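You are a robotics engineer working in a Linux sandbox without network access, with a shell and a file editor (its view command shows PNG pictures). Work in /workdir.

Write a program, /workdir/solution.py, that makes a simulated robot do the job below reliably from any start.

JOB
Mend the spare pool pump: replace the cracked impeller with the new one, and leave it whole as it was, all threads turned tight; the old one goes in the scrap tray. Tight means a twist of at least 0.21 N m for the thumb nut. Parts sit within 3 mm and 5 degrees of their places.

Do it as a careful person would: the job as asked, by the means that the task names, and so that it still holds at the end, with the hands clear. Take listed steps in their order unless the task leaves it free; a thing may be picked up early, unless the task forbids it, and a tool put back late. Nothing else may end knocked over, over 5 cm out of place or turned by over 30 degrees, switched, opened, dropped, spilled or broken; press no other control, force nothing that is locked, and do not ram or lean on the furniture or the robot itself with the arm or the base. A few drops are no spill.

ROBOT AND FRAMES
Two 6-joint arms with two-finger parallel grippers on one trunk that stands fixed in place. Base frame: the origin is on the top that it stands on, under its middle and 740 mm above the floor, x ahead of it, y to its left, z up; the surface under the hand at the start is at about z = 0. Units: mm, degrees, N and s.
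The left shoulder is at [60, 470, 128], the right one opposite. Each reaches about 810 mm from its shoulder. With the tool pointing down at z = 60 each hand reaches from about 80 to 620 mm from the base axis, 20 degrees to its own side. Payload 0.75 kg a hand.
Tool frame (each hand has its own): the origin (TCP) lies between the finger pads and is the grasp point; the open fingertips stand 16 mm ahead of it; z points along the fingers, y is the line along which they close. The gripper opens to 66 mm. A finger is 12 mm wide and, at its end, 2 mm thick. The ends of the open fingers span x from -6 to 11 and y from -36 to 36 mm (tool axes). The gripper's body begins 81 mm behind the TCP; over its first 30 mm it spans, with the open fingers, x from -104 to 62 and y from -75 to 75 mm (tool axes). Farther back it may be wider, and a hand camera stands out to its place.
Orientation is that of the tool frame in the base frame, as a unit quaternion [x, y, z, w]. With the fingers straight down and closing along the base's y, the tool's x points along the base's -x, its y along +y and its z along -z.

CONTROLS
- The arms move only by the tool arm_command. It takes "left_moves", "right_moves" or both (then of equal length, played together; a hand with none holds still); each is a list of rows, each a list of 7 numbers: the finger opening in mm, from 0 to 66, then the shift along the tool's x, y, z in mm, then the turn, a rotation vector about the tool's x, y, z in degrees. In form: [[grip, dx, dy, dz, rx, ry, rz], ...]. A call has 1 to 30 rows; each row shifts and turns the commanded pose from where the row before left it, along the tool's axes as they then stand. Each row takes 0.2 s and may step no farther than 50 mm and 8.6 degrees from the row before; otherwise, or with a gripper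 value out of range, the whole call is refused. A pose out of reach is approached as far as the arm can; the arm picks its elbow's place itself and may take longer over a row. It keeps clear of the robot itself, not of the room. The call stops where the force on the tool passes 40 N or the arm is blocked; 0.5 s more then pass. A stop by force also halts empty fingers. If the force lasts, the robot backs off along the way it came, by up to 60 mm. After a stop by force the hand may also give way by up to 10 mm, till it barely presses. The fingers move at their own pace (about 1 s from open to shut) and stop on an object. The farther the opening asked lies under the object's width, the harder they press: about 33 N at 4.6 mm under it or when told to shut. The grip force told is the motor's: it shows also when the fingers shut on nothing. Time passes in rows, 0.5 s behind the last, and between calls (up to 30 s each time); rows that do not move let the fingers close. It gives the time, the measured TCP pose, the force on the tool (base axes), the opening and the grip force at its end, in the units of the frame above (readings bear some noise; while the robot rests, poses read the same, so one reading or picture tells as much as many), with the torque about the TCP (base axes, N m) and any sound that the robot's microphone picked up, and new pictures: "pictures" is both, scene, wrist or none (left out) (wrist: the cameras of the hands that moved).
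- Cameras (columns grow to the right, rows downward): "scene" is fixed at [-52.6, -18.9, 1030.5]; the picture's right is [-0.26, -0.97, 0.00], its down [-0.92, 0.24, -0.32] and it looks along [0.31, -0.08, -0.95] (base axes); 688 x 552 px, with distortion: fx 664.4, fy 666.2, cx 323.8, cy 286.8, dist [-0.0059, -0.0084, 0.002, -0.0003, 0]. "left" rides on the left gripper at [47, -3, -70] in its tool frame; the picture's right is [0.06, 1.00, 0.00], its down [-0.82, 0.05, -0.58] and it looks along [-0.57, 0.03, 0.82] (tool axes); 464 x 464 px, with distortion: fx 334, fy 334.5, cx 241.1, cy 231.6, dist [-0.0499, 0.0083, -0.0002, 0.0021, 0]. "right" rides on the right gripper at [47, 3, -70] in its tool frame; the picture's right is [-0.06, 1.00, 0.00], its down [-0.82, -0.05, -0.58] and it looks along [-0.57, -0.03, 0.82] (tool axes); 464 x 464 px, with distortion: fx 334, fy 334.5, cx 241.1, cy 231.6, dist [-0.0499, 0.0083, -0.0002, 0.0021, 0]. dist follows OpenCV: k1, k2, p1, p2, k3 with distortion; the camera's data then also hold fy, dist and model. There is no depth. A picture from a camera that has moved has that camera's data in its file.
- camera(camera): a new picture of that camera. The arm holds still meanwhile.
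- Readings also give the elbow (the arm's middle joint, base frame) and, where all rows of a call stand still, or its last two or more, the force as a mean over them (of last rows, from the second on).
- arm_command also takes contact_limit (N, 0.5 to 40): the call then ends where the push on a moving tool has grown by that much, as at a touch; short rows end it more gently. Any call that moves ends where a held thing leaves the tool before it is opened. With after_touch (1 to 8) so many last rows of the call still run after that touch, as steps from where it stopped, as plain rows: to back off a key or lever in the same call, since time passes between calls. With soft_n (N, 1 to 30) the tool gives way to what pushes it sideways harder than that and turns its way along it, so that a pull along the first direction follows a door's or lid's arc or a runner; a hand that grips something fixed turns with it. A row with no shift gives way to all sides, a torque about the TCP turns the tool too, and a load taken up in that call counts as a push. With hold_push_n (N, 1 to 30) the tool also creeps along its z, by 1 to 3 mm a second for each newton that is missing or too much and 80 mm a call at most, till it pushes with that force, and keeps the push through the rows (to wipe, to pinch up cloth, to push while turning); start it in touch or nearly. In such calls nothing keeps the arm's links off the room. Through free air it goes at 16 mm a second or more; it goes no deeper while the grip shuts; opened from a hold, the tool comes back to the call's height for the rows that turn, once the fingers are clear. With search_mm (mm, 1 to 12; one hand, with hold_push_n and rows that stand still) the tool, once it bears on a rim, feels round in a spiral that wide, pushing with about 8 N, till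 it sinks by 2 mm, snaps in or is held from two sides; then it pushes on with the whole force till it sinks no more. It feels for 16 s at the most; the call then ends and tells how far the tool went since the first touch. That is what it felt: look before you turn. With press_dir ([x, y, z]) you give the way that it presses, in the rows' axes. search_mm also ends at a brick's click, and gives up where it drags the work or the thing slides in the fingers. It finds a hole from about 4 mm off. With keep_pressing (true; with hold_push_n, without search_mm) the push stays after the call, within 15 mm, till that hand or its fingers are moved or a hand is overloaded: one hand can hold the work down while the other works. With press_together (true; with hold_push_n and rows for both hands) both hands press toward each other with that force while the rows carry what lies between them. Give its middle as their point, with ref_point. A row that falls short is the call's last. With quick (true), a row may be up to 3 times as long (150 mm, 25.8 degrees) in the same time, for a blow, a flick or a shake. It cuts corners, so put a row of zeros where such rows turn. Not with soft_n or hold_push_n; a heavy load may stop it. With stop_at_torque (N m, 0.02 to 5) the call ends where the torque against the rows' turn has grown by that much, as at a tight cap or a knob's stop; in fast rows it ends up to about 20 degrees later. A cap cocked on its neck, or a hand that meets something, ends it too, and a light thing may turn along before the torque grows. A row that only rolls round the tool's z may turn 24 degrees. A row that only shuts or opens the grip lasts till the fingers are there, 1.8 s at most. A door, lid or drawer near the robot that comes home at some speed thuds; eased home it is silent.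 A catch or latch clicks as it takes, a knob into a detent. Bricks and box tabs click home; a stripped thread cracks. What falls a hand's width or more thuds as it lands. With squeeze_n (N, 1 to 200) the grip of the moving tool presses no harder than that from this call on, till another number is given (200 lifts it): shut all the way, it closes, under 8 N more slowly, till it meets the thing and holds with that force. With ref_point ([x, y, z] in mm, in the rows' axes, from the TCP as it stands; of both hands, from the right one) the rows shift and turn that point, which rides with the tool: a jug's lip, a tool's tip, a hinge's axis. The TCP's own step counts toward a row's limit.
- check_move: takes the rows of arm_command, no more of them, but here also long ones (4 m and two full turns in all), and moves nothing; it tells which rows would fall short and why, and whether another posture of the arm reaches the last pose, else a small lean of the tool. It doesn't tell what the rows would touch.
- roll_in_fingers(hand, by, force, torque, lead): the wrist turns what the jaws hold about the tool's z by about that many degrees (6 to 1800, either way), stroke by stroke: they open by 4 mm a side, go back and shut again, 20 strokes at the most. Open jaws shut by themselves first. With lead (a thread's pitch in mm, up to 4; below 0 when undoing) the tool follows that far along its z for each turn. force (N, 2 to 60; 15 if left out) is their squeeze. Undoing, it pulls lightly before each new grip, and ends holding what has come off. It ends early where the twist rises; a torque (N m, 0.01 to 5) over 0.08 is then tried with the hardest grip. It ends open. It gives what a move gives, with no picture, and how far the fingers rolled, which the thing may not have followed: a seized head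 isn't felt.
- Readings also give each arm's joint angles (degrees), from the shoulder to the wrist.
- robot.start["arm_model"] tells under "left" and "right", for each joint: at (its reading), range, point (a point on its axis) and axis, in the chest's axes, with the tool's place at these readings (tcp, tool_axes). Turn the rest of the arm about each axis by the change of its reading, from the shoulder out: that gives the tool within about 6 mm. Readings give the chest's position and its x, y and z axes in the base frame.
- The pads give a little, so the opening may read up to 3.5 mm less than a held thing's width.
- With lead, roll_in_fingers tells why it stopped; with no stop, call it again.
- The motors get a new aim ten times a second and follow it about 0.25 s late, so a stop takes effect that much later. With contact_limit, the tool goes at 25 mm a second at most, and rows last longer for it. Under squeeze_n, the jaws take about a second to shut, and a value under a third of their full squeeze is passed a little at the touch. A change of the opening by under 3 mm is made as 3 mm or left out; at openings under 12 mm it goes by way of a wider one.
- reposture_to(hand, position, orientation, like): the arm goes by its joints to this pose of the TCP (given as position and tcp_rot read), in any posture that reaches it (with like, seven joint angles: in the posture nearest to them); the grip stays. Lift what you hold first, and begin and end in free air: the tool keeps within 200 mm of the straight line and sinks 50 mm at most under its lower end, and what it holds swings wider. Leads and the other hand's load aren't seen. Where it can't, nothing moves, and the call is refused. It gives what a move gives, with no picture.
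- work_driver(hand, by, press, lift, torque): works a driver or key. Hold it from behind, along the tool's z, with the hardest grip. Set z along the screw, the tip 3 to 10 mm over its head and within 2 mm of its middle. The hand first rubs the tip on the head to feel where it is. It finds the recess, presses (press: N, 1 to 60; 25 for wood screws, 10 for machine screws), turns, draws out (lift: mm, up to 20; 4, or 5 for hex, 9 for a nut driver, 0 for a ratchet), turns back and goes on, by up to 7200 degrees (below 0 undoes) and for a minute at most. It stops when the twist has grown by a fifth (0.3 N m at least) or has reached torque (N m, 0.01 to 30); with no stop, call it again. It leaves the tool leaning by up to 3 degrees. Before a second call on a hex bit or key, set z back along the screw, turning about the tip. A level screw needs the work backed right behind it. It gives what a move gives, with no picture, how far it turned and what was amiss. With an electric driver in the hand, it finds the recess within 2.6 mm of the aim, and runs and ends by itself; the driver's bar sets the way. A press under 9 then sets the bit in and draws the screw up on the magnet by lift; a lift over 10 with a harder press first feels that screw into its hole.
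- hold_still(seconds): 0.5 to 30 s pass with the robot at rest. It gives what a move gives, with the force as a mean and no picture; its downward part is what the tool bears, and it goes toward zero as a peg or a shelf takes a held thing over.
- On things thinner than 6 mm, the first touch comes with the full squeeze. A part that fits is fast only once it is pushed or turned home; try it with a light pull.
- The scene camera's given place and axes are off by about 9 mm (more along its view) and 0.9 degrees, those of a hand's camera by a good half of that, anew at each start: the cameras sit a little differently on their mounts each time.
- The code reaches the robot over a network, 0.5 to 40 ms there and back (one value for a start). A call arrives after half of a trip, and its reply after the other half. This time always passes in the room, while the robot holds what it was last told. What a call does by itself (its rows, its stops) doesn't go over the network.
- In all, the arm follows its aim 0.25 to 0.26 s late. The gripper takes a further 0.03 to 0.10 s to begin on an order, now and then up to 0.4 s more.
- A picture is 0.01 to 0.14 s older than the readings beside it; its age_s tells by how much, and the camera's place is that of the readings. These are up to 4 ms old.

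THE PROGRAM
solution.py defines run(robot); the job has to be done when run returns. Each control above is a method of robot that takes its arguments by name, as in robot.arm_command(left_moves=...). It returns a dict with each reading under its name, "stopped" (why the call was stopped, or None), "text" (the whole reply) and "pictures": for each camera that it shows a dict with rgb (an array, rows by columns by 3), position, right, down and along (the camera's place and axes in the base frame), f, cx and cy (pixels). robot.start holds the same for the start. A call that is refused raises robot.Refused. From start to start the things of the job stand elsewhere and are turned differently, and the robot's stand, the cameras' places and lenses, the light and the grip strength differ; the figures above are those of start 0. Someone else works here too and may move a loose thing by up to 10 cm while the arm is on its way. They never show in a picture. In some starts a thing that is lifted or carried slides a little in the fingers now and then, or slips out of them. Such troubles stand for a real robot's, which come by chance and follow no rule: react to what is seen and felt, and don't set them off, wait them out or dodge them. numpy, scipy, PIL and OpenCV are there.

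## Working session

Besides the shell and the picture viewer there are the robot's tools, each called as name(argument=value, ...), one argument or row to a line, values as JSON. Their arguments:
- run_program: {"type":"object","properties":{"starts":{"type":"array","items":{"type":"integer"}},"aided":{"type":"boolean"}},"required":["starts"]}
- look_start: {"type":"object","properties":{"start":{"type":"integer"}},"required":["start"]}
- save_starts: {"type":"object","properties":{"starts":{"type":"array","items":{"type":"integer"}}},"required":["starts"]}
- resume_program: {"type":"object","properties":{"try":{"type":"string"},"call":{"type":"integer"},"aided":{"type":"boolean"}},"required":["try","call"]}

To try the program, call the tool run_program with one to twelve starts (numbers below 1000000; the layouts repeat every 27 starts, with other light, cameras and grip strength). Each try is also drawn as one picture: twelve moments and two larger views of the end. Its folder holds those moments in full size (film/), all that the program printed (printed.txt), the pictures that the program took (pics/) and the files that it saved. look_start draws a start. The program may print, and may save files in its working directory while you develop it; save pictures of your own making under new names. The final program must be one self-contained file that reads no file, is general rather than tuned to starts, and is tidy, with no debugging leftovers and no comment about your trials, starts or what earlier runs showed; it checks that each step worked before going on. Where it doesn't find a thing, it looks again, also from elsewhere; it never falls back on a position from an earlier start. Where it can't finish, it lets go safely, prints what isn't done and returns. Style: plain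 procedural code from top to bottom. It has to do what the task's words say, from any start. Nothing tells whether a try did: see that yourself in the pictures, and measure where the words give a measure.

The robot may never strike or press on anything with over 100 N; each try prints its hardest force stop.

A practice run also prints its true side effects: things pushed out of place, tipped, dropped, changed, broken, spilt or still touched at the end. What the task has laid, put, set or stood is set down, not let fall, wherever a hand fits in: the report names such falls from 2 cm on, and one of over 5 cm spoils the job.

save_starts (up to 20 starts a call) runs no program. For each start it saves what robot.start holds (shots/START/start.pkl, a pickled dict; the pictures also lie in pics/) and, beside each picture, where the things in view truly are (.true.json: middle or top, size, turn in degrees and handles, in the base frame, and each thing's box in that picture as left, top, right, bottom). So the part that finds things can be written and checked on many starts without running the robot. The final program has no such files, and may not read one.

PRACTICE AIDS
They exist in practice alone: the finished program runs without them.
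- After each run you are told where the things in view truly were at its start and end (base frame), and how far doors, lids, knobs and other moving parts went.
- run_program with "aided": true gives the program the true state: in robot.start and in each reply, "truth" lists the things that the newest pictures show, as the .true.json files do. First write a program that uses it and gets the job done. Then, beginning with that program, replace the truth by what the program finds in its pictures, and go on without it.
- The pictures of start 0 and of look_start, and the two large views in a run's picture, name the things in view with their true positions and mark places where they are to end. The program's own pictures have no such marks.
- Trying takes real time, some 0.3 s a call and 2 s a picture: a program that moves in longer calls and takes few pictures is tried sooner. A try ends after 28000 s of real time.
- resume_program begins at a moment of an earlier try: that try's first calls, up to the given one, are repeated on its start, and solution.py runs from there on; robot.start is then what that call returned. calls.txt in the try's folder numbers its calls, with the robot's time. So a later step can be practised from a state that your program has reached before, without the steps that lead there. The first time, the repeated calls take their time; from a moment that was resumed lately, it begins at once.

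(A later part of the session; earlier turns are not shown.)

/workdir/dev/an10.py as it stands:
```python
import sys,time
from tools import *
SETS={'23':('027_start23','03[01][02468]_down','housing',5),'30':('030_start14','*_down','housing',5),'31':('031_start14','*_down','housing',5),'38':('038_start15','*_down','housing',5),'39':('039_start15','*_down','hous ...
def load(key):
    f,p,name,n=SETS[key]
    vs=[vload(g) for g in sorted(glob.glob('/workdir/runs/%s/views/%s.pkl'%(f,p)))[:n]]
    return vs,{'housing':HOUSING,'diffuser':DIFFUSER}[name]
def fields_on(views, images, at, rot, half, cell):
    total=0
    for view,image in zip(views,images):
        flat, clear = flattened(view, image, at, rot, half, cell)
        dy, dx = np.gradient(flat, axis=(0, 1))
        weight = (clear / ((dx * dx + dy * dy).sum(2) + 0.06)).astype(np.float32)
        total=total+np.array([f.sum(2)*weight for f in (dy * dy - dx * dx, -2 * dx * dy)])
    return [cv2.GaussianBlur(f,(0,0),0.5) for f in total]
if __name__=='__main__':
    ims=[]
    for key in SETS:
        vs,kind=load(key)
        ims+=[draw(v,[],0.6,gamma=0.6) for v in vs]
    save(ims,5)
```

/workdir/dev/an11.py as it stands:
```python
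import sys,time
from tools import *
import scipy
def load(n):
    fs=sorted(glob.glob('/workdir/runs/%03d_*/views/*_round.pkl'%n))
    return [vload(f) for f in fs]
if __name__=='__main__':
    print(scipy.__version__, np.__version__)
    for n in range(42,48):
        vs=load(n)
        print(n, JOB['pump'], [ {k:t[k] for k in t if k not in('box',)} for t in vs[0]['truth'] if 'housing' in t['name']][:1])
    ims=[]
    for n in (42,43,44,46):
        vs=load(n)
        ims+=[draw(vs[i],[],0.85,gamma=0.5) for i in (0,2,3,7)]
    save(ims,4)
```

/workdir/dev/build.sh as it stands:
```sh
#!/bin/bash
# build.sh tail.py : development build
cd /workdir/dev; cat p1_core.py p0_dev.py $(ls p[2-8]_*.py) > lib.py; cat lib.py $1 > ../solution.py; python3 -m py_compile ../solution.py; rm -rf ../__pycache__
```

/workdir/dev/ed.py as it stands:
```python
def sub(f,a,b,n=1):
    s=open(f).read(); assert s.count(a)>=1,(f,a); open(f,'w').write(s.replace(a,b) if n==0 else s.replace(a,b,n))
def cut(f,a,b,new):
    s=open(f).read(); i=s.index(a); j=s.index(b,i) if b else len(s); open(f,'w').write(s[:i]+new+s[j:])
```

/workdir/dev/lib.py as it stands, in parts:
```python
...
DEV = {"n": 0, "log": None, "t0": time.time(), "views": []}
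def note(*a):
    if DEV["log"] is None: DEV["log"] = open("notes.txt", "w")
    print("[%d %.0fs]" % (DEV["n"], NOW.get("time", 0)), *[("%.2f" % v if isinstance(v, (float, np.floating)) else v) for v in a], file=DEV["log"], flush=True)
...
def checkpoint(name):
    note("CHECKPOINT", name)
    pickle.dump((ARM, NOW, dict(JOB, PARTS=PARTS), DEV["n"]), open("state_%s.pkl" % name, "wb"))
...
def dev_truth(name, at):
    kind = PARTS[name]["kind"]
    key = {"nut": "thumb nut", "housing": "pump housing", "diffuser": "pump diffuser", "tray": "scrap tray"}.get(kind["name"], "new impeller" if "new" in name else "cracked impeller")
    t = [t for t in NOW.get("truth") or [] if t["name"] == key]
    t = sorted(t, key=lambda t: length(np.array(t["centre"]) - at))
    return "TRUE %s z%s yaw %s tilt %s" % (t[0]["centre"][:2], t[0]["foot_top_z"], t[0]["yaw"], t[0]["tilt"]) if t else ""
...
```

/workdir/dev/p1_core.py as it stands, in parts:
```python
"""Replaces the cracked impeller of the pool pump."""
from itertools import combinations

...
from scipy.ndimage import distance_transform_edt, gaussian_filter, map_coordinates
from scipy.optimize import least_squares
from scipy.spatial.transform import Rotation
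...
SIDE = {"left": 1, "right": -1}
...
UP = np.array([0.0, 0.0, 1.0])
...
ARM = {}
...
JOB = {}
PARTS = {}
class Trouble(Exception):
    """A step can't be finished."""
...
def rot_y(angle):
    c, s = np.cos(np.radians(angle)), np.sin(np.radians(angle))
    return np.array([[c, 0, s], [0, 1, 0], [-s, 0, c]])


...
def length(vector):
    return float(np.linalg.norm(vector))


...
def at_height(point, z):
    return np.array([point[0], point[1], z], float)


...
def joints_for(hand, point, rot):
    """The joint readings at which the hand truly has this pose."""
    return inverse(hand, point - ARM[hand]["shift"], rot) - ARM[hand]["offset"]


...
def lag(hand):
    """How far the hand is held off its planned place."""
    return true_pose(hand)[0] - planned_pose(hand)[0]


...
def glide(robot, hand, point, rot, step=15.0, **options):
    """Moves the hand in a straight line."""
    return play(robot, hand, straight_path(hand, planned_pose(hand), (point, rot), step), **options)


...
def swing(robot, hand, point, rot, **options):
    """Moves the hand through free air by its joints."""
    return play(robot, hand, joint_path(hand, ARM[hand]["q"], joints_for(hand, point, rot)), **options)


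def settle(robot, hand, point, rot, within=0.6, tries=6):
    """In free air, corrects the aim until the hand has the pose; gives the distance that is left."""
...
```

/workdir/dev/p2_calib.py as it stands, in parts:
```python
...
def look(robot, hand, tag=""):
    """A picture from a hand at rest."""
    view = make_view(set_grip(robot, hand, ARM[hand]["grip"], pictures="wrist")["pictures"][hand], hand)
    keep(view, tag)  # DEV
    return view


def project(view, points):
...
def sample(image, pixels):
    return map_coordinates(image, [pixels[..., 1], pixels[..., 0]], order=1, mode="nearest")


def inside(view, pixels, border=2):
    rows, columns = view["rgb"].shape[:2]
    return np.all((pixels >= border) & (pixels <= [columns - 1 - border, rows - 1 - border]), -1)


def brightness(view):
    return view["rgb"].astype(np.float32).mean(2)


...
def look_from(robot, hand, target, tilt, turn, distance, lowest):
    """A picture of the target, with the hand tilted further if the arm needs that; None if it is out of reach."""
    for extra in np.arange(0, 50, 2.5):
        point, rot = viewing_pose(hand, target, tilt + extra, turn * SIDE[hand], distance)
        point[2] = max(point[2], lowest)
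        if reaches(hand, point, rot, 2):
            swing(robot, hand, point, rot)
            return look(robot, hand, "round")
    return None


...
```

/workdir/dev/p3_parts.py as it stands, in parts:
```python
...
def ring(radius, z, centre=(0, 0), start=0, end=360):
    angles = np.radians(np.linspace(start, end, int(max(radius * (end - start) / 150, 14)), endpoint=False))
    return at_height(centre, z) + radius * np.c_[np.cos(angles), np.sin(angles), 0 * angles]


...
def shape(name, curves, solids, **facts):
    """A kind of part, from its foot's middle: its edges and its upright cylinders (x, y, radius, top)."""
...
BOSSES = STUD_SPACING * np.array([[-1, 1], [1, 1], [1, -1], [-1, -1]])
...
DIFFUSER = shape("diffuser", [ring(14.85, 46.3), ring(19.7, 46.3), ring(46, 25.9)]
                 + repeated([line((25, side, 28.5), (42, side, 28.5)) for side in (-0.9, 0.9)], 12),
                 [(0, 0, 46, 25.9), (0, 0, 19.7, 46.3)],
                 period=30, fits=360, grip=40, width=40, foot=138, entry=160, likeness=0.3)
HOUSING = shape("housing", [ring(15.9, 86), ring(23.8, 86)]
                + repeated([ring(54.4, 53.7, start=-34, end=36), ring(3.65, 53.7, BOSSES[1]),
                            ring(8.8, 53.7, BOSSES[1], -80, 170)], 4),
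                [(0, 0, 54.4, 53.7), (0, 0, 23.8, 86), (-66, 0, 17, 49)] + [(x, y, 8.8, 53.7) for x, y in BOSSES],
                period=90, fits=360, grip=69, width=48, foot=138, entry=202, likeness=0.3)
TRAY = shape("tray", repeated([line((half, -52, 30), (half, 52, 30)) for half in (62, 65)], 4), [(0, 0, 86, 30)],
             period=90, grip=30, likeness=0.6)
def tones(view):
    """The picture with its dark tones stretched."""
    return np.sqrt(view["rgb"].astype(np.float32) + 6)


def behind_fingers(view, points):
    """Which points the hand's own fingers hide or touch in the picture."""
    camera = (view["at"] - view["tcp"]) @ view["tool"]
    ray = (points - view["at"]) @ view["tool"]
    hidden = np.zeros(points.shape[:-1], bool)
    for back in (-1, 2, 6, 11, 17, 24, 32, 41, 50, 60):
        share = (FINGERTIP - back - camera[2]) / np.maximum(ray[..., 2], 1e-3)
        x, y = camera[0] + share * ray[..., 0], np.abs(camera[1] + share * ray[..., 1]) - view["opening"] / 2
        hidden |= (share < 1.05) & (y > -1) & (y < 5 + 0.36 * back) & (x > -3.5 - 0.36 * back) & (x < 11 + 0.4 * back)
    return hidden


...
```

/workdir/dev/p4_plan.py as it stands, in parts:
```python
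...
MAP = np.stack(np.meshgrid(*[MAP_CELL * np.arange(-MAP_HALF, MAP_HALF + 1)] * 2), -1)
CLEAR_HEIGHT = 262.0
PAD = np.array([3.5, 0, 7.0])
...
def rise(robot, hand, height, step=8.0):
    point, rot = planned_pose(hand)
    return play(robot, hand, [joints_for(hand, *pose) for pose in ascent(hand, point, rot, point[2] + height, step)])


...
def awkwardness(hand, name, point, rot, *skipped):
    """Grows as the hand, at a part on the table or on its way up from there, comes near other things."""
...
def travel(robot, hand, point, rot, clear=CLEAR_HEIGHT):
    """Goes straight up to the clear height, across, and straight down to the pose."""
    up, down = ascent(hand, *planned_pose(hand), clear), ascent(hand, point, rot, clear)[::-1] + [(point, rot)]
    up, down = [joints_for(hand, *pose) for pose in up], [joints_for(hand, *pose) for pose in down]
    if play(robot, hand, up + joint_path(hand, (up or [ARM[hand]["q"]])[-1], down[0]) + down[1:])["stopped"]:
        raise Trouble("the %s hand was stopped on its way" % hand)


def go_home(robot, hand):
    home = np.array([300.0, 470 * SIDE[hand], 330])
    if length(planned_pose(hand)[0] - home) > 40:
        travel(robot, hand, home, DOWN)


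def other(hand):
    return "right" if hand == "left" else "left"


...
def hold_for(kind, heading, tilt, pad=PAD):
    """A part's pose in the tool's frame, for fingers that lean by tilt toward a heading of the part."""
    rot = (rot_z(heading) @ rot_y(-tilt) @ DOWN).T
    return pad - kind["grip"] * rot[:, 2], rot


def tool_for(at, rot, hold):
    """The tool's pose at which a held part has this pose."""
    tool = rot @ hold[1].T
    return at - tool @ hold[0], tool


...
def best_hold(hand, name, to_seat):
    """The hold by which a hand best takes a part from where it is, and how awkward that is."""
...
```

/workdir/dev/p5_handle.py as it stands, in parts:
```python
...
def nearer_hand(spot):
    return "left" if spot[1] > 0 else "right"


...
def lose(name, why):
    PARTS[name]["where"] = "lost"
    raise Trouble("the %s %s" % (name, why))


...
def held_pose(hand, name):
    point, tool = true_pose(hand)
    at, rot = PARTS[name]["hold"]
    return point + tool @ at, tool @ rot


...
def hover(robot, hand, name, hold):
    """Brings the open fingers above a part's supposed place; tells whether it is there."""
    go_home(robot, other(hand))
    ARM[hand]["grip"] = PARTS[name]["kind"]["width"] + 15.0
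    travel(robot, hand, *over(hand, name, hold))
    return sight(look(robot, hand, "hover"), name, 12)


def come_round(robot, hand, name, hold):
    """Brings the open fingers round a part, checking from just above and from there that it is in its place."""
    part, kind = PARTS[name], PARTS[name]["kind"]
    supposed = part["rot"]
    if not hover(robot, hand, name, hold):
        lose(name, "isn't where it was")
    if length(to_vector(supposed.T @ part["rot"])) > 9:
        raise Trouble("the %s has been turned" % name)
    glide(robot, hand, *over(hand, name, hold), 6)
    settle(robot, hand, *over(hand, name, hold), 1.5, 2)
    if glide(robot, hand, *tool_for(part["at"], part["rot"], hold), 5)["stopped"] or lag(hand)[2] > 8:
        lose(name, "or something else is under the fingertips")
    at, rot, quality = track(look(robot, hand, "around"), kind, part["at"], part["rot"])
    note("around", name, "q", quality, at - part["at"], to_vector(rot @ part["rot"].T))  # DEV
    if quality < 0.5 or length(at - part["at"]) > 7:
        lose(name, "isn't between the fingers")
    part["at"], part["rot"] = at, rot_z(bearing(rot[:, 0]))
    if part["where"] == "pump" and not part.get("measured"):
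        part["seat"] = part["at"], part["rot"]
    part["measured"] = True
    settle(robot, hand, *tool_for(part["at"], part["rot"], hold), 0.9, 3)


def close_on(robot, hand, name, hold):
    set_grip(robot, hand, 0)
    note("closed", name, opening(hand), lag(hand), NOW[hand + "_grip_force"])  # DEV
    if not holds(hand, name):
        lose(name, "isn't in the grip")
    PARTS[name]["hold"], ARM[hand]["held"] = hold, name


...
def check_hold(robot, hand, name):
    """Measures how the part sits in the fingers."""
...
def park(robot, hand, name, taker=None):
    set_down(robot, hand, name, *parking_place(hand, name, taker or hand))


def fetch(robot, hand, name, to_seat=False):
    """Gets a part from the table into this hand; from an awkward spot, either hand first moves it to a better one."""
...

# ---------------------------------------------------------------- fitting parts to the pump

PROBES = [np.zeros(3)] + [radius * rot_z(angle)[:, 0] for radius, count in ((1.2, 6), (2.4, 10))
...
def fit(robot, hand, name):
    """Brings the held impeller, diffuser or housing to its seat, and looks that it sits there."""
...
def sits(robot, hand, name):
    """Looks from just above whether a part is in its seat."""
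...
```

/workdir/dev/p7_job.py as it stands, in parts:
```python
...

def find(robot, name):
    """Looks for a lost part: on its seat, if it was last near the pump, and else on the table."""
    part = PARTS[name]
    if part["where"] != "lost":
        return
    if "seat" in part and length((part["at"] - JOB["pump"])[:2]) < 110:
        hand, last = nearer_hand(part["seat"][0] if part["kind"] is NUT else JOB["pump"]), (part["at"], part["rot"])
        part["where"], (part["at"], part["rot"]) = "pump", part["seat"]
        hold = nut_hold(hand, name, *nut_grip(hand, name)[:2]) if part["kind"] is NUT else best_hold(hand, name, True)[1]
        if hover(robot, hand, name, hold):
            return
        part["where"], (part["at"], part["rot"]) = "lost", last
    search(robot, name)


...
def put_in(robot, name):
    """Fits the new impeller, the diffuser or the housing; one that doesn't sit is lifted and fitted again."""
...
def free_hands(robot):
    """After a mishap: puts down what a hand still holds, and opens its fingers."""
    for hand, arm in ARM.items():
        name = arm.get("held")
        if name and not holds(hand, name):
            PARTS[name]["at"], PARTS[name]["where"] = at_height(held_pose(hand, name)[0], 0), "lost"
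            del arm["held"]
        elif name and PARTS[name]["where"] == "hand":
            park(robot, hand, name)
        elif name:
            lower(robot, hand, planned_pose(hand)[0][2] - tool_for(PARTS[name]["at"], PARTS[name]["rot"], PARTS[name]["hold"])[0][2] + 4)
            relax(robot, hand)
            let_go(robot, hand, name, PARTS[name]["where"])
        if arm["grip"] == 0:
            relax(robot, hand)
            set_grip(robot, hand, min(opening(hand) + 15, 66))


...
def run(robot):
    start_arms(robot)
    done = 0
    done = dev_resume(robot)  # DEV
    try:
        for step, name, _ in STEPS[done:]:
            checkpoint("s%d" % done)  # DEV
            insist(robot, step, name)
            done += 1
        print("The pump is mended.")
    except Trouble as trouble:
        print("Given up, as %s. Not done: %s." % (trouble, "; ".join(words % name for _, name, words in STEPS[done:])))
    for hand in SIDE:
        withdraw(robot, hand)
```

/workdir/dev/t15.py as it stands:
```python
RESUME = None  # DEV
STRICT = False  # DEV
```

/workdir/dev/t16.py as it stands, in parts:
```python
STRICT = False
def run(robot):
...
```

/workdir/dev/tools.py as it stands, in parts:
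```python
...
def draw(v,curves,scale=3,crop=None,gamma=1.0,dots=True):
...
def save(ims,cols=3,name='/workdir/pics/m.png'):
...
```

View /workdir/pics/m.png

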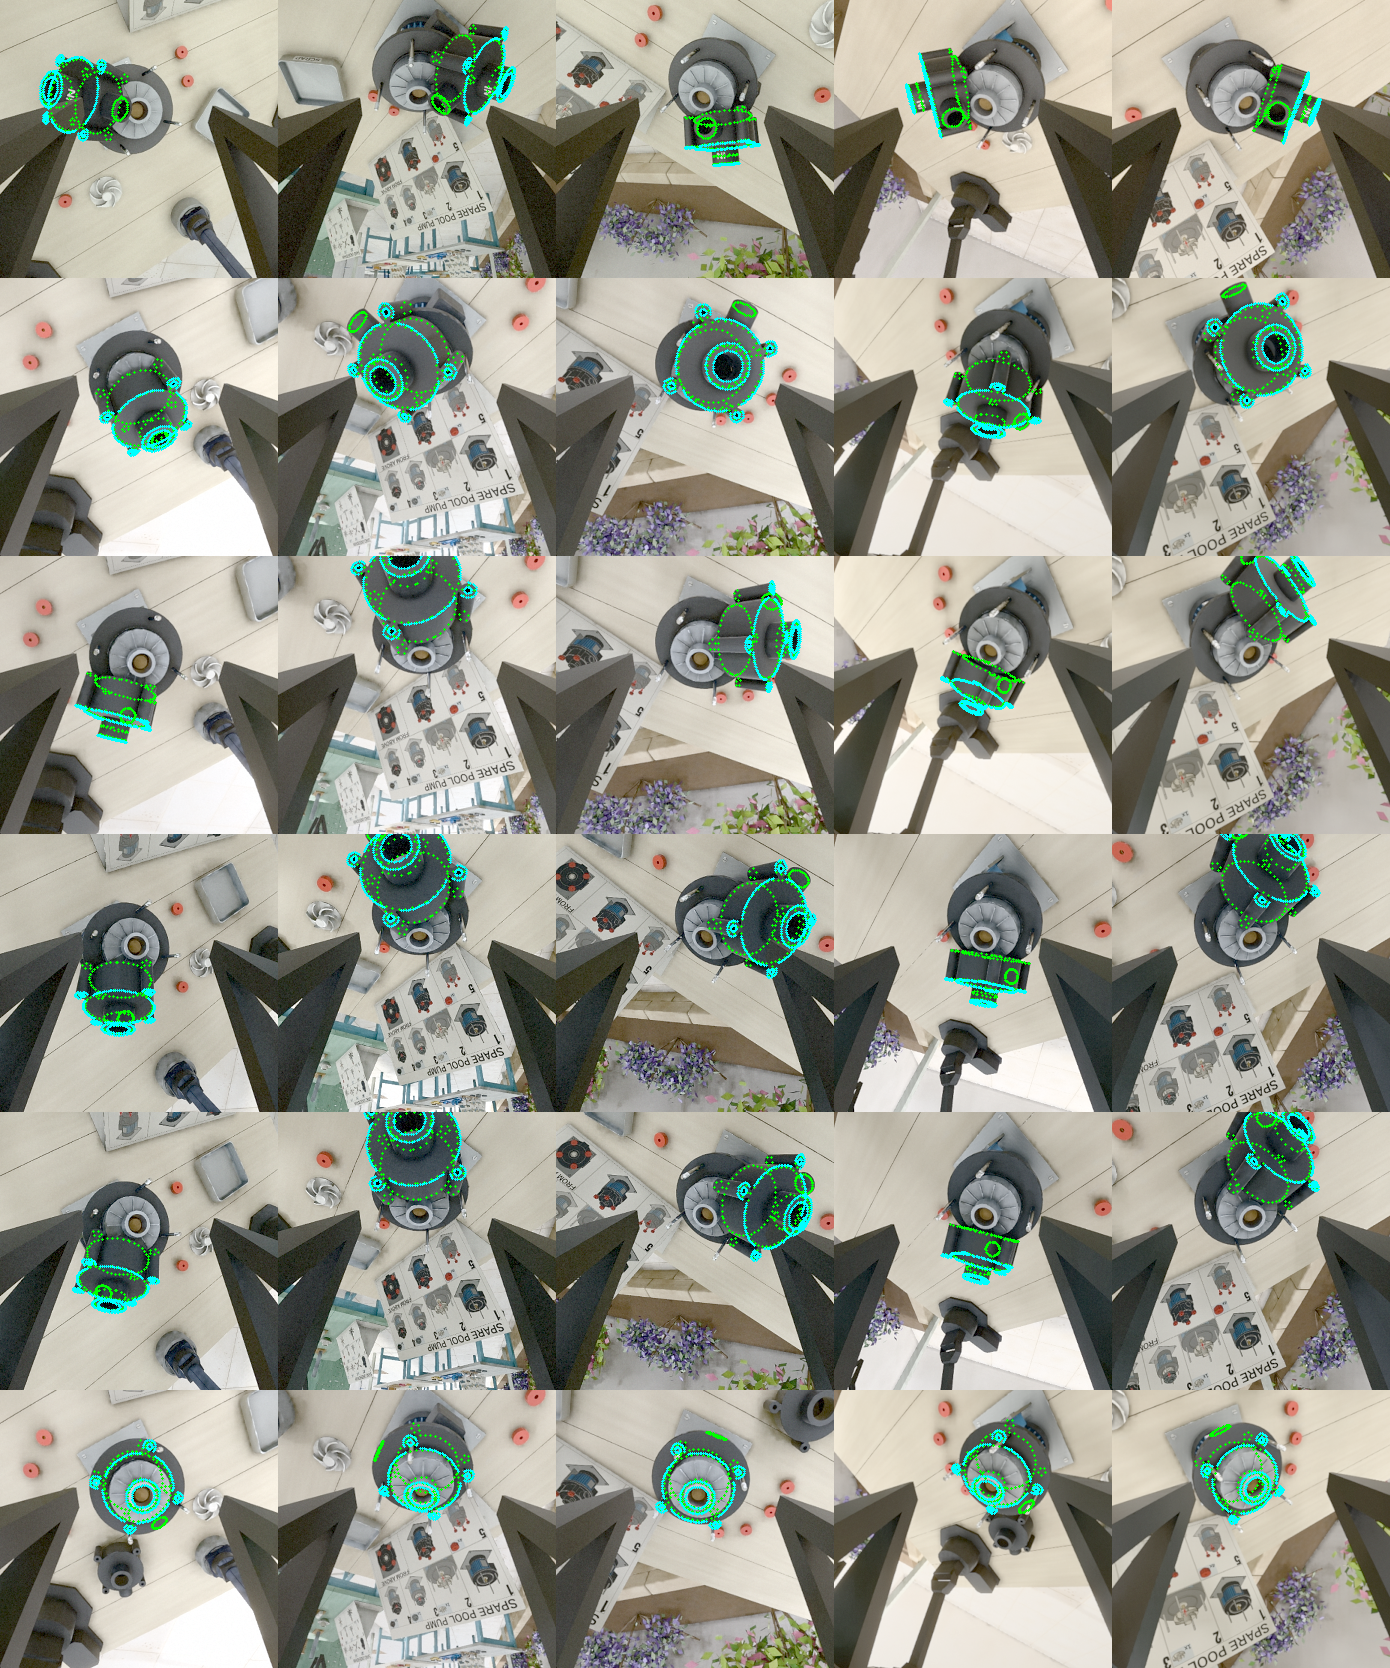

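```bash
cd /workdir/runs; grep -n "STOPPED" 0[12]*/notes.txt | cut -c1-220 | head -20; for f in $(grep -l "STOPPED" 02[0-8]*/notes.txt); do echo "== $f"; grep -B3 -A6 "STOPPED" $f | cut -c1-230 | head -24; done; cat ../dev/drop.sh
```

```text
011_start0/notes.txt:39:[112 127s] STOPPED arm_command stopped in row 1 (left hand): the held thing left the tool; the commanded pose is now the measured one
017_start0/notes.txt:15:[288 632s] STOPPED arm_command stopped in row 13 (left hand): the force on the tool passed its limit at 50 N (the readings are from after the stop); the commanded pose is now the measured one
018_start0/notes.txt:49:[121 177s] STOPPED arm_command stopped in row 3 (left hand): the held thing left the tool; the commanded pose is now the measured one
021_start0/notes.txt:57:[129 280s] STOPPED arm_command stopped in row 12 (left hand): the force on the tool passed its limit at 59 N (the readings are from after the stop); the commanded pose is now the measured one
026_start2/notes.txt:217:[272 695s] STOPPED arm_command stopped in row 11 (left hand): the held thing left the tool; the commanded pose is now the measured one
027_start22/notes.txt:395:[462 927s] STOPPED arm_command stopped in row 5 (right hand): the held thing left the tool; the commanded pose is now the measured one
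027_start23/notes.txt:240:[298 703s] STOPPED arm_command stopped in row 6 (left hand): the held thing left the tool; the commanded pose is now the measured one
028_start13/notes.txt:394:[462 872s] STOPPED arm_command stopped in row 5 (left hand): the held thing left the tool; the commanded pose is now the measured one
028_start14/notes.txt:221:[276 551s] STOPPED arm_command stopped in row 8 (left hand): the held thing left the tool; the commanded pose is now the measured one
== 021_start0/notes.txt
[122 260s]   pull -0.01
[126 275s] stroke 193.82 24.40 [  4.29 -10.41  -5.05] -0.15 TRUE [323.0, 152.0] z[194.0, 213.0] yaw -156.0 tilt 0
[127 276s]   pull 0.00
[129 280s] STOPPED arm_command stopped in row 12 (left hand): the force on the tool passed its limit at 59 N (the readings are from after the stop); the commanded pose is now the measured one
== 026_start2/notes.txt
[269 689s] settle 0 [ 0.27 -0.66 -2.64] [ 0.46  0.76 -0.12] [-0.03 -0.19 -0.01 -0.09 -0.12  0.  ]
[270 690s] settle 1 [ 0.08  0.06 -0.66] [-0.28  0.1  -0.05] [ 0.02 -0.14 -0.15 -0.21  0.03  0.07]
[271 692s] closed housing 46.90 [-0.    1.1  -0.02] 32.70
[272 695s] STOPPED arm_command stopped in row 11 (left hand): the held thing left the tool; the commanded pose is now the measured one
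[272 695s] lifted 0.00 [0. 0. 0.] [-2.0, 3.4, -2.0]
[272 695s] TROUBLE take_off housing the housing doesn't come away
[272 695s] CHECKPOINT trouble272
[273 696s] PICK left housing 2.50
[275 698s] sight housing score 0.53 q 0.76 [380.38  67.9  138.01] -0.20 [ 0.22 -0.1 ] moved [ 0.5  -0.16 -0.38] TRUE [370.0, 70.0] z[138.0, 224.0] yaw -90.0 tilt 0
[276 699s] settle 0 [-0.76 -0.21 -1.43] [ 0.34  0.03 -0.24] [-0.08 -0.21 -0.2  -0.11 -0.05  0.17]
== 027_start22/notes.txt
[459 922s] closed diffuser 38.60 [-0.32  0.21  0.3 ] 33.10
[460 924s] lifted 38.60 [-2.05 -0.7  -0.95] [-0.1, -0.3, -6.5]
[461 924s] hold diffuser q 0.90 [3.49 1.36 6.88] d [-0.04  1.14 -0.12] [ 0.31 -0.04 -0.14] at [ 288.39 -221.51   11.8 ] -34.83 TRUE [289.0, -220.0] z[11.0, 58.0] yaw -124.0 tilt 0
[462 927s] STOPPED arm_command stopped in row 5 (right hand): the held thing left the tool; the commanded pose is now the measured one
[462 927s] TROUBLE put_in diffuser the right hand was stopped on its way
[462 927s] CHECKPOINT trouble462
[467 937s] sight diffuser score 0.46 q 0.75 [ 277.76 -213.46   -0.68] -40.73 [ 0. -0.] moved [-9.76  7.1  -0.68] TRUE [279.0, -213.0] z[0.0, 46.0] yaw -101.0 tilt 0
[467 937s] PICK right diffuser 1.24
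[470 947s] sight diffuser score 0.46 q 0.87 [ 278.38 -213.92    0.34] -41.35 [0.06 0.12] moved [ 0.61 -0.46  1.03] TRUE [279.0, -213.0] z[0.0, 46.0] yaw -101.0 tilt 0
[471 948s] settle 0 [2.07 1.74 5.21] [ 0.68 -0.48 -0.03] [ 0.01  0.2   0.15  0.01  0.12 -0.14]
== 027_start23/notes.txt
[296 700s] lifted 47.50 [-0.19  1.35 -2.43] [-8.8, 14.8, -13.1]
[297 701s] hold housing q 0.95 [1.89 0.15 8.05] d [-2.72  0.03  1.33] [ 0.09 -0.95 -0.03] at [351.58  39.23 205.87] 0.62 TRUE [333.0, 36.0] z[205.0, 293.0] yaw -90.0 tilt 1
[297 701s] parking housing 0.97 [440. 230.   0.]
[298 703s] STOPPED arm_command stopped in row 6 (left hand): the held thing left the tool; the commanded pose is now the measured one
[298 703s] TROUBLE take_off housing the left hand was stopped on its way
[298 703s] CHECKPOINT trouble298
[302 712s] sight housing score 0.18 q 0.17 [308.52 242.32  -0.04] 0.70 [-0.  0.] moved [-120.53   72.04   -0.04] TRUE [401.0, 99.0] z[92.0, 255.0] yaw -43.0 tilt 49
[304 714s] sight housing score 0.19 q 0.14 [320.83 248.13   1.74] 7.31 [0. 0.] moved [-108.22   77.86    1.74] TRUE [401.0, 99.0] z[92.0, 255.0] yaw -43.0 tilt 49
[306 716s] sight housing score 0.26 q 0.37 [352.   -12.62  -0.16] 17.79 [ 0. -0.] moved [ -77.06 -182.89   -0.16] TRUE [401.0, 99.0] z[92.0, 255.0] yaw -43.0 tilt 49
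[308 719s] sight housing score 0.20 q 0.21 [317.42 223.64  -5.02] 0.49 [-0.  0.] moved [-111.63   53.37   -5.02] TRUE [401.0, 99.0] z[92.0, 255.0] yaw -43.0 tilt 49
== 028_start13/notes.txt
[459 868s] closed housing 46.70 [-0.2  0.2  0.1] 33.00
[460 870s] lifted 46.70 [-0.93  2.32 -1.97] [-0.8, 0.0, -8.2]
[461 870s] hold housing q 0.78 [ 3.82 -0.29  8.56] d [1.02 0.37 1.49] [-0.54  0.58  0.05] at [147.48 172.18   8.2 ] -22.49 TRUE [135.0, 179.0] z[8.0, 95.0] yaw -112.0 tilt 0
[462 872s] STOPPED arm_command stopped in row 5 (left hand): the held thing left the tool; the commanded pose is now the measured one
[462 872s] TROUBLE put_in housing the left hand was stopped on its way
[462 872s] CHECKPOINT trouble462
[466 881s] sight housing score 0.73 q 0.74 [147.41 151.05  -2.59] -27.14 [-0. -0.] moved [  0.53 -19.34  -2.59] TRUE [135.0, 160.0] z[0.0, 86.0] yaw -117.0 tilt 0
[466 881s] pipe [0.19 0.75 0.61 0.71]
[466 881s] PICK left housing 0.86
[469 890s] sight housing score 0.60 q 0.79 [147.17 152.36  -0.66] -26.97 [-0.11 -0.57] moved [-0.24  1.31  1.93] TRUE [135.0, 160.0] z[0.0, 86.0] yaw -117.0 tilt 0
== 028_start14/notes.txt
[273 546s] settle 0 [-0.13 -1.97  0.49] [ 0.04 -0.15 -0.41] [-0.02 -0.07 -0.27  0.05  0.16  0.03]
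[274 547s] settle 1 [ 0.35 -0.36 -0.01] [-0.02 -0.25  0.1 ] [-0.05 -0.07 -0.28  0.13  0.22 -0.04]
[275 549s] closed diffuser 39.00 [-0.01  0.11  0.09] 32.60
[276 551s] STOPPED arm_command stopped in row 8 (left hand): the held thing left the tool; the commanded pose is now the measured one
[276 551s] lifted 0.00 [0. 0. 0.] [0.9, -1.3, 0.0]
[277 552s] TROUBLE take_off diffuser the diffuser has slipped out
[277 552s] CHECKPOINT trouble277
[281 556s] sight diffuser score 0.58 q 0.93 [278.32 109.32 138.22] -0.46 [-0.06 -0.18] moved [-0.03 -0.03  0.22] TRUE [277.0, 106.0] z[138.0, 184.0] yaw -91.0 tilt 0
[281 556s] PICK left diffuser 0.00
[283 559s] sight diffuser score 0.64 q 0.91 [278.35 109.25 138.18] -0.44 [-0.15 -0.21] moved [ 0.03 -0.07 -0.04] TRUE [277.0, 106.0] z[138.0, 184.0] yaw -91.0 tilt 0
#!/bin/bash
cd /workdir/dev; (cat t16.py; echo "DROP = ('$1','$2','$3',$4)") > /tmp/t16x.py; ./build.sh /tmp/t16x.py
```

```bash
cd /workdir/dev; cp p*.py bak/ ; python3 - <<'E'
from ed import *
sub('p1_core.py','from scipy.optimize import least_squares','from scipy.optimize import differential_evolution, least_squares')
sub('p3_parts.py','''def behind_fingers(view, points):''','''def edge_fields(image, blur, clear=True):
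    """Two fields that hold the edges' strength (0 to 1) times the cosine and the sine of twice their direction."""
    dy, dx = np.gradient(image, axis=(0, 1))
    weight = (clear / ((dx * dx + dy * dy).sum(2) + 0.06)).astype(np.float32)
    return [cv2.GaussianBlur(field.sum(2) * weight, (0, 0), blur) for field in (dy * dy - dx * dx, -2 * dx * dy)]


def behind_fingers(view, points):''')
sub('p3_parts.py','''        dy, dx = np.gradient(flat, axis=(0, 1))
        weight = clear / ((dx * dx + dy * dy).sum(2) + 0.06)
        fields = [cv2.GaussianBlur(field.sum(2) * weight.astype(np.float32), (0, 0), 0.5)
                  for field in (dy * dy - dx * dx, -2 * dx * dy)]
        level = kind["points"][:, 2] == z
''','''        fields, level = edge_fields(flat, 0.5, clear), kind["points"][:, 2] == z
''')
sub('p3_parts.py','''TRAY = shape(''','''HOUSING_SKIN = np.concatenate([ring(52, 2)[::3], ring(52, 52)[::3], ring(22, 84)[::2], ring(22, 70)[::3]]
                              + [ring(6.5, z, boss)[::3] for boss in BOSSES for z in (2, 52)]
                              + [ring(15, 0) @ rot_y(90).T + [-79, 0, 32]])
TRAY = shape(''')
open('p3_parts.py','a').write('''

def pose_on_pump(views, kind):
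    """The pose of a housing or diffuser that lies anyhow on the pump, leaning outward, and its agreement with the
    views: its edges have to lie on theirs, and the housing's skin on their dark patches."""
    fields = [edge_fields(cv2.GaussianBlur(tones(view), (0, 0), 1.0), 2.0) for view in views]
    lights = [cv2.threshold(brightness(view).astype(np.uint8), 0, 1, cv2.THRESH_OTSU)[1] for view in views]
    lights = [gaussian_filter(light.astype(np.float32), 1.5) for light in lights]

    def poses(x):
        heading, tilt, spin, out, aside, z = x.reshape(6, -1)
        toward = Rotation.from_euler("z", heading[:, None], degrees=True)
        rot = Rotation.from_euler("ZYZ", np.c_[heading, tilt, spin - heading], degrees=True).as_matrix()
        return JOB["pump"] + toward.apply(np.c_[out + 1.6 * tilt, aside, z]) - kind["height"] / 2 * rot[..., 2], rot

    def misfit(x):
        at, rot = poses(x)
        edges, onward, skin = [at[:, None] + points @ rot.transpose(0, 2, 1) for points in
                               (kind["points"][::3], (kind["points"] + kind["tangents"])[::3], HOUSING_SKIN)]
        total = 0
        for view, (cosine, sine), light in zip(views, fields, lights):
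            pixels = project(view, edges)
            along = project(view, onward) - pixels
            angles = 2 * np.arctan2(along[..., 1], along[..., 0])
            agreement = sample(cosine, pixels) * np.cos(angles) + sample(sine, pixels) * np.sin(angles)
            total -= np.mean(agreement * inside(view, pixels), 1)
            if kind is HOUSING:
                pixels = project(view, skin)
                total += 2 * np.mean(sample(light, pixels) * inside(view, pixels), 1)
        return total / len(views)

    low = kind["foot"] + kind["height"] / 2 - (30 if kind is HOUSING else 5)
    sectors = [[(heading - 60, heading + 60), (0, 70), (spin - 60, spin + 60), (-35, 35), (-35, 35), (low, low + 100)]
               for heading in range(45, 360, 90) for spin in range(0, 360, 90)]
    best = min((differential_evolution(misfit, bounds, maxiter=200, popsize=12, tol=0, atol=0.004, polish=False,
                                       updating="deferred", vectorized=True) for bounds in sectors),
               key=lambda result: result.fun)
    at, rot = poses(best.x)
    return at[0], rot[0], -best.fun
''')
E
./build.sh t15.py; cat > an13.py <<'E'
from an11 import *
import an10
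ims=[]
for n,kind in [(42,HOUSING),(43,HOUSING),(44,HOUSING),(46,HOUSING),(47,HOUSING),(45,HOUSING),(45,DIFFUSER),('35',DIFFUSER)]:
    vs=load(n) if isinstance(n,int) else an10.load(n)[0]
    for k in range(2):
        t=time.time(); at,rot,sc=pose_on_pump(vs,kind)
        print(n,kind['name'],round(sc,3),'mid', at+rot@[-13.5*(kind is HOUSING),0,kind['height']/2], 'tilt %.1f'%np.degrees(np.arccos(rot[2,2])), round(time.time()-t,1), [ (t['centre'],t['tilt'],t['yaw']) for t in vs[0]['truth'] if kind['name'] in t['name']][:1])
    if kind is DIFFUSER: ims+=[draw(vs[i],[at+kind['points']@rot.T],0.8,gamma=0.7) for i in (0,1,2,3)]
save(ims,4)
E
python3 an13.py
```

```text
42 housing 0.268 mid [404.75 103.1  173.17] tilt 48.8 25.7 [([401.0, 99.0, 174.0], 49, -43.0)]
42 housing 0.267 mid [404.93 103.31 173.04] tilt 48.8 22.8 [([401.0, 99.0, 174.0], 49, -43.0)]
43 housing 0.103 mid [246.82 124.69 179.18] tilt 32.9 20.7 [([224.0, 118.0, 194.0], 25, -92.0)]
43 housing 0.478 mid [225.53 119.89 193.55] tilt 25.2 20.8 [([224.0, 118.0, 194.0], 25, -92.0)]
44 housing 0.259 mid [209.34 180.14 152.44] tilt 58.5 23.1 [([209.0, 178.0, 153.0], 58, -126.0)]
44 housing 0.259 mid [209.43 180.07 152.59] tilt 58.4 25.8 [([209.0, 178.0, 153.0], 58, -126.0)]
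46 housing 0.185 mid [291.7   44.59 157.81] tilt 52.0 25.8 [([275.0, 33.0, 154.0], 52, -119.0)]
46 housing 0.303 mid [275.98  34.35 152.97] tilt 52.2 26.8 [([275.0, 33.0, 154.0], 52, -119.0)]
47 housing 0.299 mid [288.32  44.75 151.83] tilt 54.9 25.7 [([287.0, 43.0, 153.0], 54, -140.0)]
47 housing 0.299 mid [288.34  44.76 151.94] tilt 54.8 25.7 [([287.0, 43.0, 153.0], 54, -140.0)]
45 housing -0.208 mid [269.32 109.68 149.16] tilt 8.3 22.2 [([96.0, 233.0, 43.0], 0, -109.0)]
45 housing -0.208 mid [269.04 109.62 149.17] tilt 8.3 24.5 [([96.0, 233.0, 43.0], 0, -109.0)]
45 diffuser 0.419 mid [277.96 109.35 159.23] tilt 0.7 16.1 [([277.0, 107.0, 161.0], 0, -89.0)]
45 diffuser 0.419 mid [277.99 109.3  159.22] tilt 0.4 16.3 [([277.0, 107.0, 161.0], 0, -89.0)]
35 diffuser 0.404 mid [285.74 123.67 170.79] tilt 14.2 12.7 [([285.0, 121.0, 171.0], 14, -107.0)]
35 diffuser 0.405 mid [285.71 123.92 170.83] tilt 14.1 13.8 [([285.0, 121.0, 171.0], 14, -107.0)]
```

View /workdir/pics/m.png

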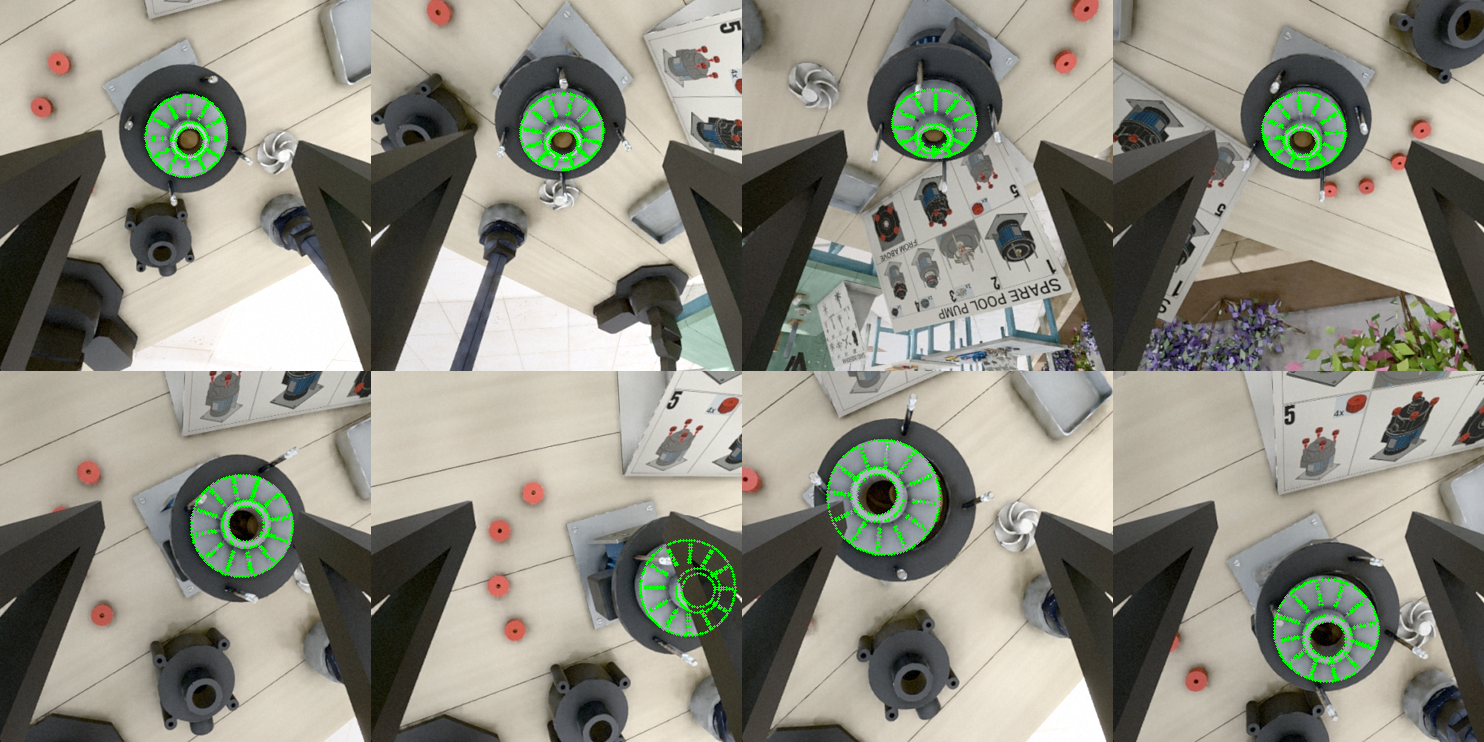

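```bash
cd /workdir/dev; python3 - <<'E'
from ed import *
cut('p3_parts.py','''    def misfit(x):
        at, rot = poses(x)''',None,'''    def misfit(x, lift):
        at, rot = poses(x)
        edges, onward, skin = [at[:, None] + points @ rot.transpose(0, 2, 1) for points in
                               (kind["points"][::3], (kind["points"] + kind["tangents"])[::3], HOUSING_SKIN)]
        total = 0
        for view, (cosine, sine), light in zip(views, fields, lights):
            pixels = project(view, edges)
            along = project(view, onward) - pixels
            angles = 2 * np.arctan2(along[..., 1], along[..., 0])
            agreement = sample(cosine, pixels) * np.cos(angles) + sample(sine, pixels) * np.sin(angles)
            total -= np.mean(agreement * inside(view, pixels), 1)
            if kind is HOUSING:
                pixels = project(view, skin)
                total += 2 * np.mean(sample(light, pixels) * inside(view, pixels), 1)
        return total / len(views) - lift * x[5]

    def best_of(middles, reach, lift):
        results = [differential_evolution(misfit, np.c_[np.subtract(middle, reach), np.add(middle, reach)], (lift,),
                                          maxiter=200, popsize=15, tol=0, atol=0.004, polish=False,
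                                          updating="deferred", vectorized=True) for middle in middles]
        return min(results, key=lambda result: result.fun)

    quarters = range(0, 360, 90)
    rough = best_of([(heading + 45, 35, spin, 0, 0, 200) for heading in quarters for spin in quarters],
                    (60, 35, 60, 35, 35, 50), 0.002 * (kind is HOUSING))
    fine = best_of([rough.x + [0, 0, spin, 0, 0, 0] for spin in quarters], (12, 8, 12, 12, 12, 8), 0)
    at, rot = poses(fine.x)
    return at[0], rot[0], -fine.fun
''')
sub('an13.py','for k in range(2):','for k in range(5 if kind is HOUSING and n!=45 else 1):')
E
./build.sh t15.py; export OMP_NUM_THREADS=1; timeout 570 python3 -u an13.py
```

```text
42 housing 0.268 mid [404.76 103.45 173.  ] tilt 48.7 32.9 [([401.0, 99.0, 174.0], 49, -43.0)]
42 housing 0.269 mid [404.85 103.4  172.86] tilt 48.7 29.6 [([401.0, 99.0, 174.0], 49, -43.0)]
42 housing 0.268 mid [404.63 103.34 173.13] tilt 48.8 28.3 [([401.0, 99.0, 174.0], 49, -43.0)]
42 housing 0.269 mid [404.8  103.29 173.07] tilt 48.7 27.5 [([401.0, 99.0, 174.0], 49, -43.0)]
42 housing 0.268 mid [404.48 103.48 173.14] tilt 48.7 32.3 [([401.0, 99.0, 174.0], 49, -43.0)]
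43 housing 0.478 mid [225.48 120.01 193.5 ] tilt 25.3 30.9 [([224.0, 118.0, 194.0], 25, -92.0)]
43 housing 0.478 mid [225.46 120.   193.34] tilt 25.1 30.9 [([224.0, 118.0, 194.0], 25, -92.0)]
43 housing 0.477 mid [225.58 120.09 193.48] tilt 25.3 28.8 [([224.0, 118.0, 194.0], 25, -92.0)]
43 housing 0.478 mid [225.59 120.05 193.4 ] tilt 25.4 30.3 [([224.0, 118.0, 194.0], 25, -92.0)]
43 housing 0.478 mid [225.45 120.03 193.53] tilt 25.1 29.6 [([224.0, 118.0, 194.0], 25, -92.0)]
44 housing 0.26 mid [209.35 180.09 152.33] tilt 58.3 29.3 [([209.0, 178.0, 153.0], 58, -126.0)]
44 housing 0.259 mid [209.42 179.94 152.44] tilt 58.4 29.7 [([209.0, 178.0, 153.0], 58, -126.0)]
44 housing 0.259 mid [209.27 180.16 152.27] tilt 58.1 27.5 [([209.0, 178.0, 153.0], 58, -126.0)]
44 housing 0.259 mid [209.21 180.02 152.5 ] tilt 58.3 29.4 [([209.0, 178.0, 153.0], 58, -126.0)]
44 housing 0.259 mid [209.46 180.19 152.6 ] tilt 58.4 31.4 [([209.0, 178.0, 153.0], 58, -126.0)]
46 housing 0.303 mid [276.07  34.73 153.05] tilt 51.9 29.3 [([275.0, 33.0, 154.0], 52, -119.0)]
46 housing 0.304 mid [276.26  34.45 153.02] tilt 52.4 28.8 [([275.0, 33.0, 154.0], 52, -119.0)]
46 housing 0.304 mid [276.17  34.49 153.  ] tilt 52.5 30.4 [([275.0, 33.0, 154.0], 52, -119.0)]
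46 housing 0.303 mid [276.25  34.62 153.18] tilt 52.1 29.8 [([275.0, 33.0, 154.0], 52, -119.0)]
```

```bash
cd /workdir/dev; python3 - <<'E'
from ed import *
sub('p2_calib.py','''            swing(robot, hand, point, rot)
            return look(robot, hand, "round")''','''            travel(robot, hand, point, rot, lowest)
            return look(robot, hand, "round")''')
sub('p5_handle.py','''        part["seat"] = part["at"], part["rot"]
    part["measured"] = True''','''        part["seat"] = part["at"], part["seat"][1] if kind is DIFFUSER else part["rot"]
    part["measured"] = True''')
sub('p5_handle.py','''# ---------------------------------------------------------------- fitting parts to the pump
''','''def lies_askew(robot, name):
    """Looks from all round whether a part that has slipped lies on the pump, off its seat; takes its pose, if so."""
    part, first, views = PARTS[name], nearer_hand(JOB["pump"]), []
    for hand in (first, other(first)):
        go_home(robot, other(hand))
        ARM[hand]["grip"] = 66.0
        views += [look_from(robot, hand, at_height(JOB["pump"], 200), tilt, turn, 280, OVER_ALL)
                  for tilt, turn in ((10, 150), (5, 80), (15, 0), (5, -80))]
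    at, rot, agreement = pose_on_pump([view for view in views if view], part["kind"])
    note("askew?", name, agreement, at, np.degrees(np.arccos(rot[2, 2])), at - part["seat"][0], dev_truth(name, at))  # DEV
    if agreement < 0.22 or (length(at - part["seat"][0]) < 4 and rot[2, 2] > np.cos(np.radians(3))):
        return False
    part["at"], part["rot"] = at, rot
    return True


def unhook(robot, name):
    """Takes a part that lies askew on the pump from above, with level jaws, and stands it on the table."""
    part, kind, choices = PARTS[name], PARTS[name]["kind"], [(np.inf, None, None)]
    for hand, heading, tilt in product(SIDE, range(0, 360, 5), range(-50 if kind is HOUSING else -30, 31, 10)):
        hold = hold_for(kind, heading, tilt)
        point, tool = tool_for(part["at"], part["rot"], hold)
        if abs(tool[2, 1]) < 0.05 and tool[2, 2] < -0.6:
            choices.append((abs(tilt) / 10 + awkwardness(hand, name, point, tool), hand, hold))
    cost, hand, hold = min(choices, key=lambda choice: choice[0])
    if cost > 60:
        raise Trouble("no hand can get at the " + name)
    point, tool = tool_for(part["at"], part["rot"], hold)
    note("UNHOOK", hand, cost, "tilt", np.degrees(np.arcsin(hold[1][0, 2])), "lean", np.degrees(np.arccos(-tool[2, 2])), joints_for(hand, point, tool))  # DEV
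    go_home(robot, other(hand))
    travel(robot, hand, point + 40 * UP, tool, OVER_ALL)
    settle(robot, hand, point + 40 * UP, tool, 1.5, 2)
    if glide(robot, hand, point, tool, 5)["stopped"] or lag(hand)[2] > 8:
        lose(name, "or something else is under the fingertips")
    settle(robot, hand, point, tool, 1.5, 2)
    look(robot, hand, "around")  # DEV
    close_on(robot, hand, name, hold)
    rise(robot, hand, OVER_ALL - point[2], 5)
    part["where"] = "hand"
    check_hold(robot, hand, name)
    park(robot, hand, name, nearer_hand(JOB["pump"]))


# ---------------------------------------------------------------- fitting parts to the pump
''')
sub('p1_core.py','from itertools import combinations','from itertools import combinations, product')
sub('p4_plan.py','CLEAR_HEIGHT = 262.0','CLEAR_HEIGHT, OVER_ALL = 262.0, 320.0')
sub('p7_job.py','''    """Looks for a lost part: on its seat, if it was last near the pump, and else on the table."""
    part = PARTS[name]
    if part["where"] != "lost":
        return
    if "seat" in part and length((part["at"] - JOB["pump"])[:2]) < 110:
''','''    """Looks for a lost part: on the pump, if it was last near there, and else on the table."""
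    part = PARTS[name]
    if part["where"] != "lost":
        return
    away = length((part["at"] - JOB["pump"])[:2])
    if name in ("housing", "diffuser") and away < 220 and lies_askew(robot, name):
        return unhook(robot, name)
    if "seat" in part and away < 110:
''')
sub('p7_job.py','''    find(robot, name)
    fetch(robot, hand, name, True)
    fit(robot, hand, name)
''','''    find(robot, name)
    if name == "housing" and PARTS[name].get("fell") and PARTS[name]["where"] == "table":
        if not (hover(robot, hand, "diffuser", best_hold(hand, "diffuser", True)[1]) and sits(robot, hand, "diffuser")):
            put_in(robot, "diffuser")
    fetch(robot, hand, name, True)
    fit(robot, hand, name)
''')
sub('p7_job.py','''            PARTS[name]["at"], PARTS[name]["where"] = at_height(held_pose(hand, name)[0], 0), "lost"
''','''            PARTS[name].update(at=at_height(held_pose(hand, name)[0], 0), where="lost", fell=True)
''')
sub('p7_job.py','''            checkpoint("s%d" % done)  # DEV
''','''            checkpoint("s%d" % done)  # DEV
            if done >= UNTIL: return  # DEV
''')
open('t15.py','w').write("RESUME = ('027_start23','trouble298',8)  # DEV\nSTRICT = False  # DEV\nUNTIL = 10  # DEV\n")
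E
./build.sh t15.py
```

```text
(no output)
```

resume_program(
  try="027_start23",
  call=298,
  aided=true,
)

```text
start 23: the program ran to its end; ended at 861 s after 81 calls; force stops 0; side effects: none; picture: runs/049_start23/film.png
truly, at the start (base frame, mm): new impeller middle [185.0, 160.0, 16.0], turned -172.0 degrees; pump housing middle [334.0, 35.0, 181.0], turned -90.0 degrees; thumb nut middle [303.0, 81.0, 202.0], turned -90.0 degrees; thumb nut middle [394.0, 81.0, 202.0], turned -90.0 degrees; thumb nut middle [303.0, -10.0, 202.0], turned -90.0 degrees; thumb nut middle [394.0, -10.0, 202.0], turned -90.0 degrees; spare scrap top [201.0, -197.0, 4.0], turned -150.0 degrees; leaflet middle [578.0, -282.0, 133.0], turned -93.0 degrees; scrap tray middle [201.0, -197.0, 15.0], turned -150.0 degrees
truly, at the end (base frame, mm): new impeller middle [185.0, 160.0, 16.0], turned -172.0 degrees; pump diffuser middle [308.0, 335.0, 23.0], turned -61.0 degrees; pump housing middle [448.0, 218.0, 43.0], turned 52.0 degrees; thumb nut middle [222.0, 248.0, 10.0], turned -142.0 degrees; thumb nut middle [290.0, 235.0, 10.0], turned -112.0 degrees; thumb nut middle [335.0, -150.0, 10.0], turned -146.0 degrees; thumb nut middle [404.0, -163.0, 10.0], turned -135.0 degrees; cracked impeller middle [348.0, 35.0, 158.0], turned -90.0 degrees; spare scrap top [201.0, -197.0, 4.0], turned -150.0 degrees; leaflet middle [578.0, -282.0, 133.0], turned -93.0 degrees; scrap tray middle [201.0, -197.0, 15.0], turned -150.0 degrees
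```

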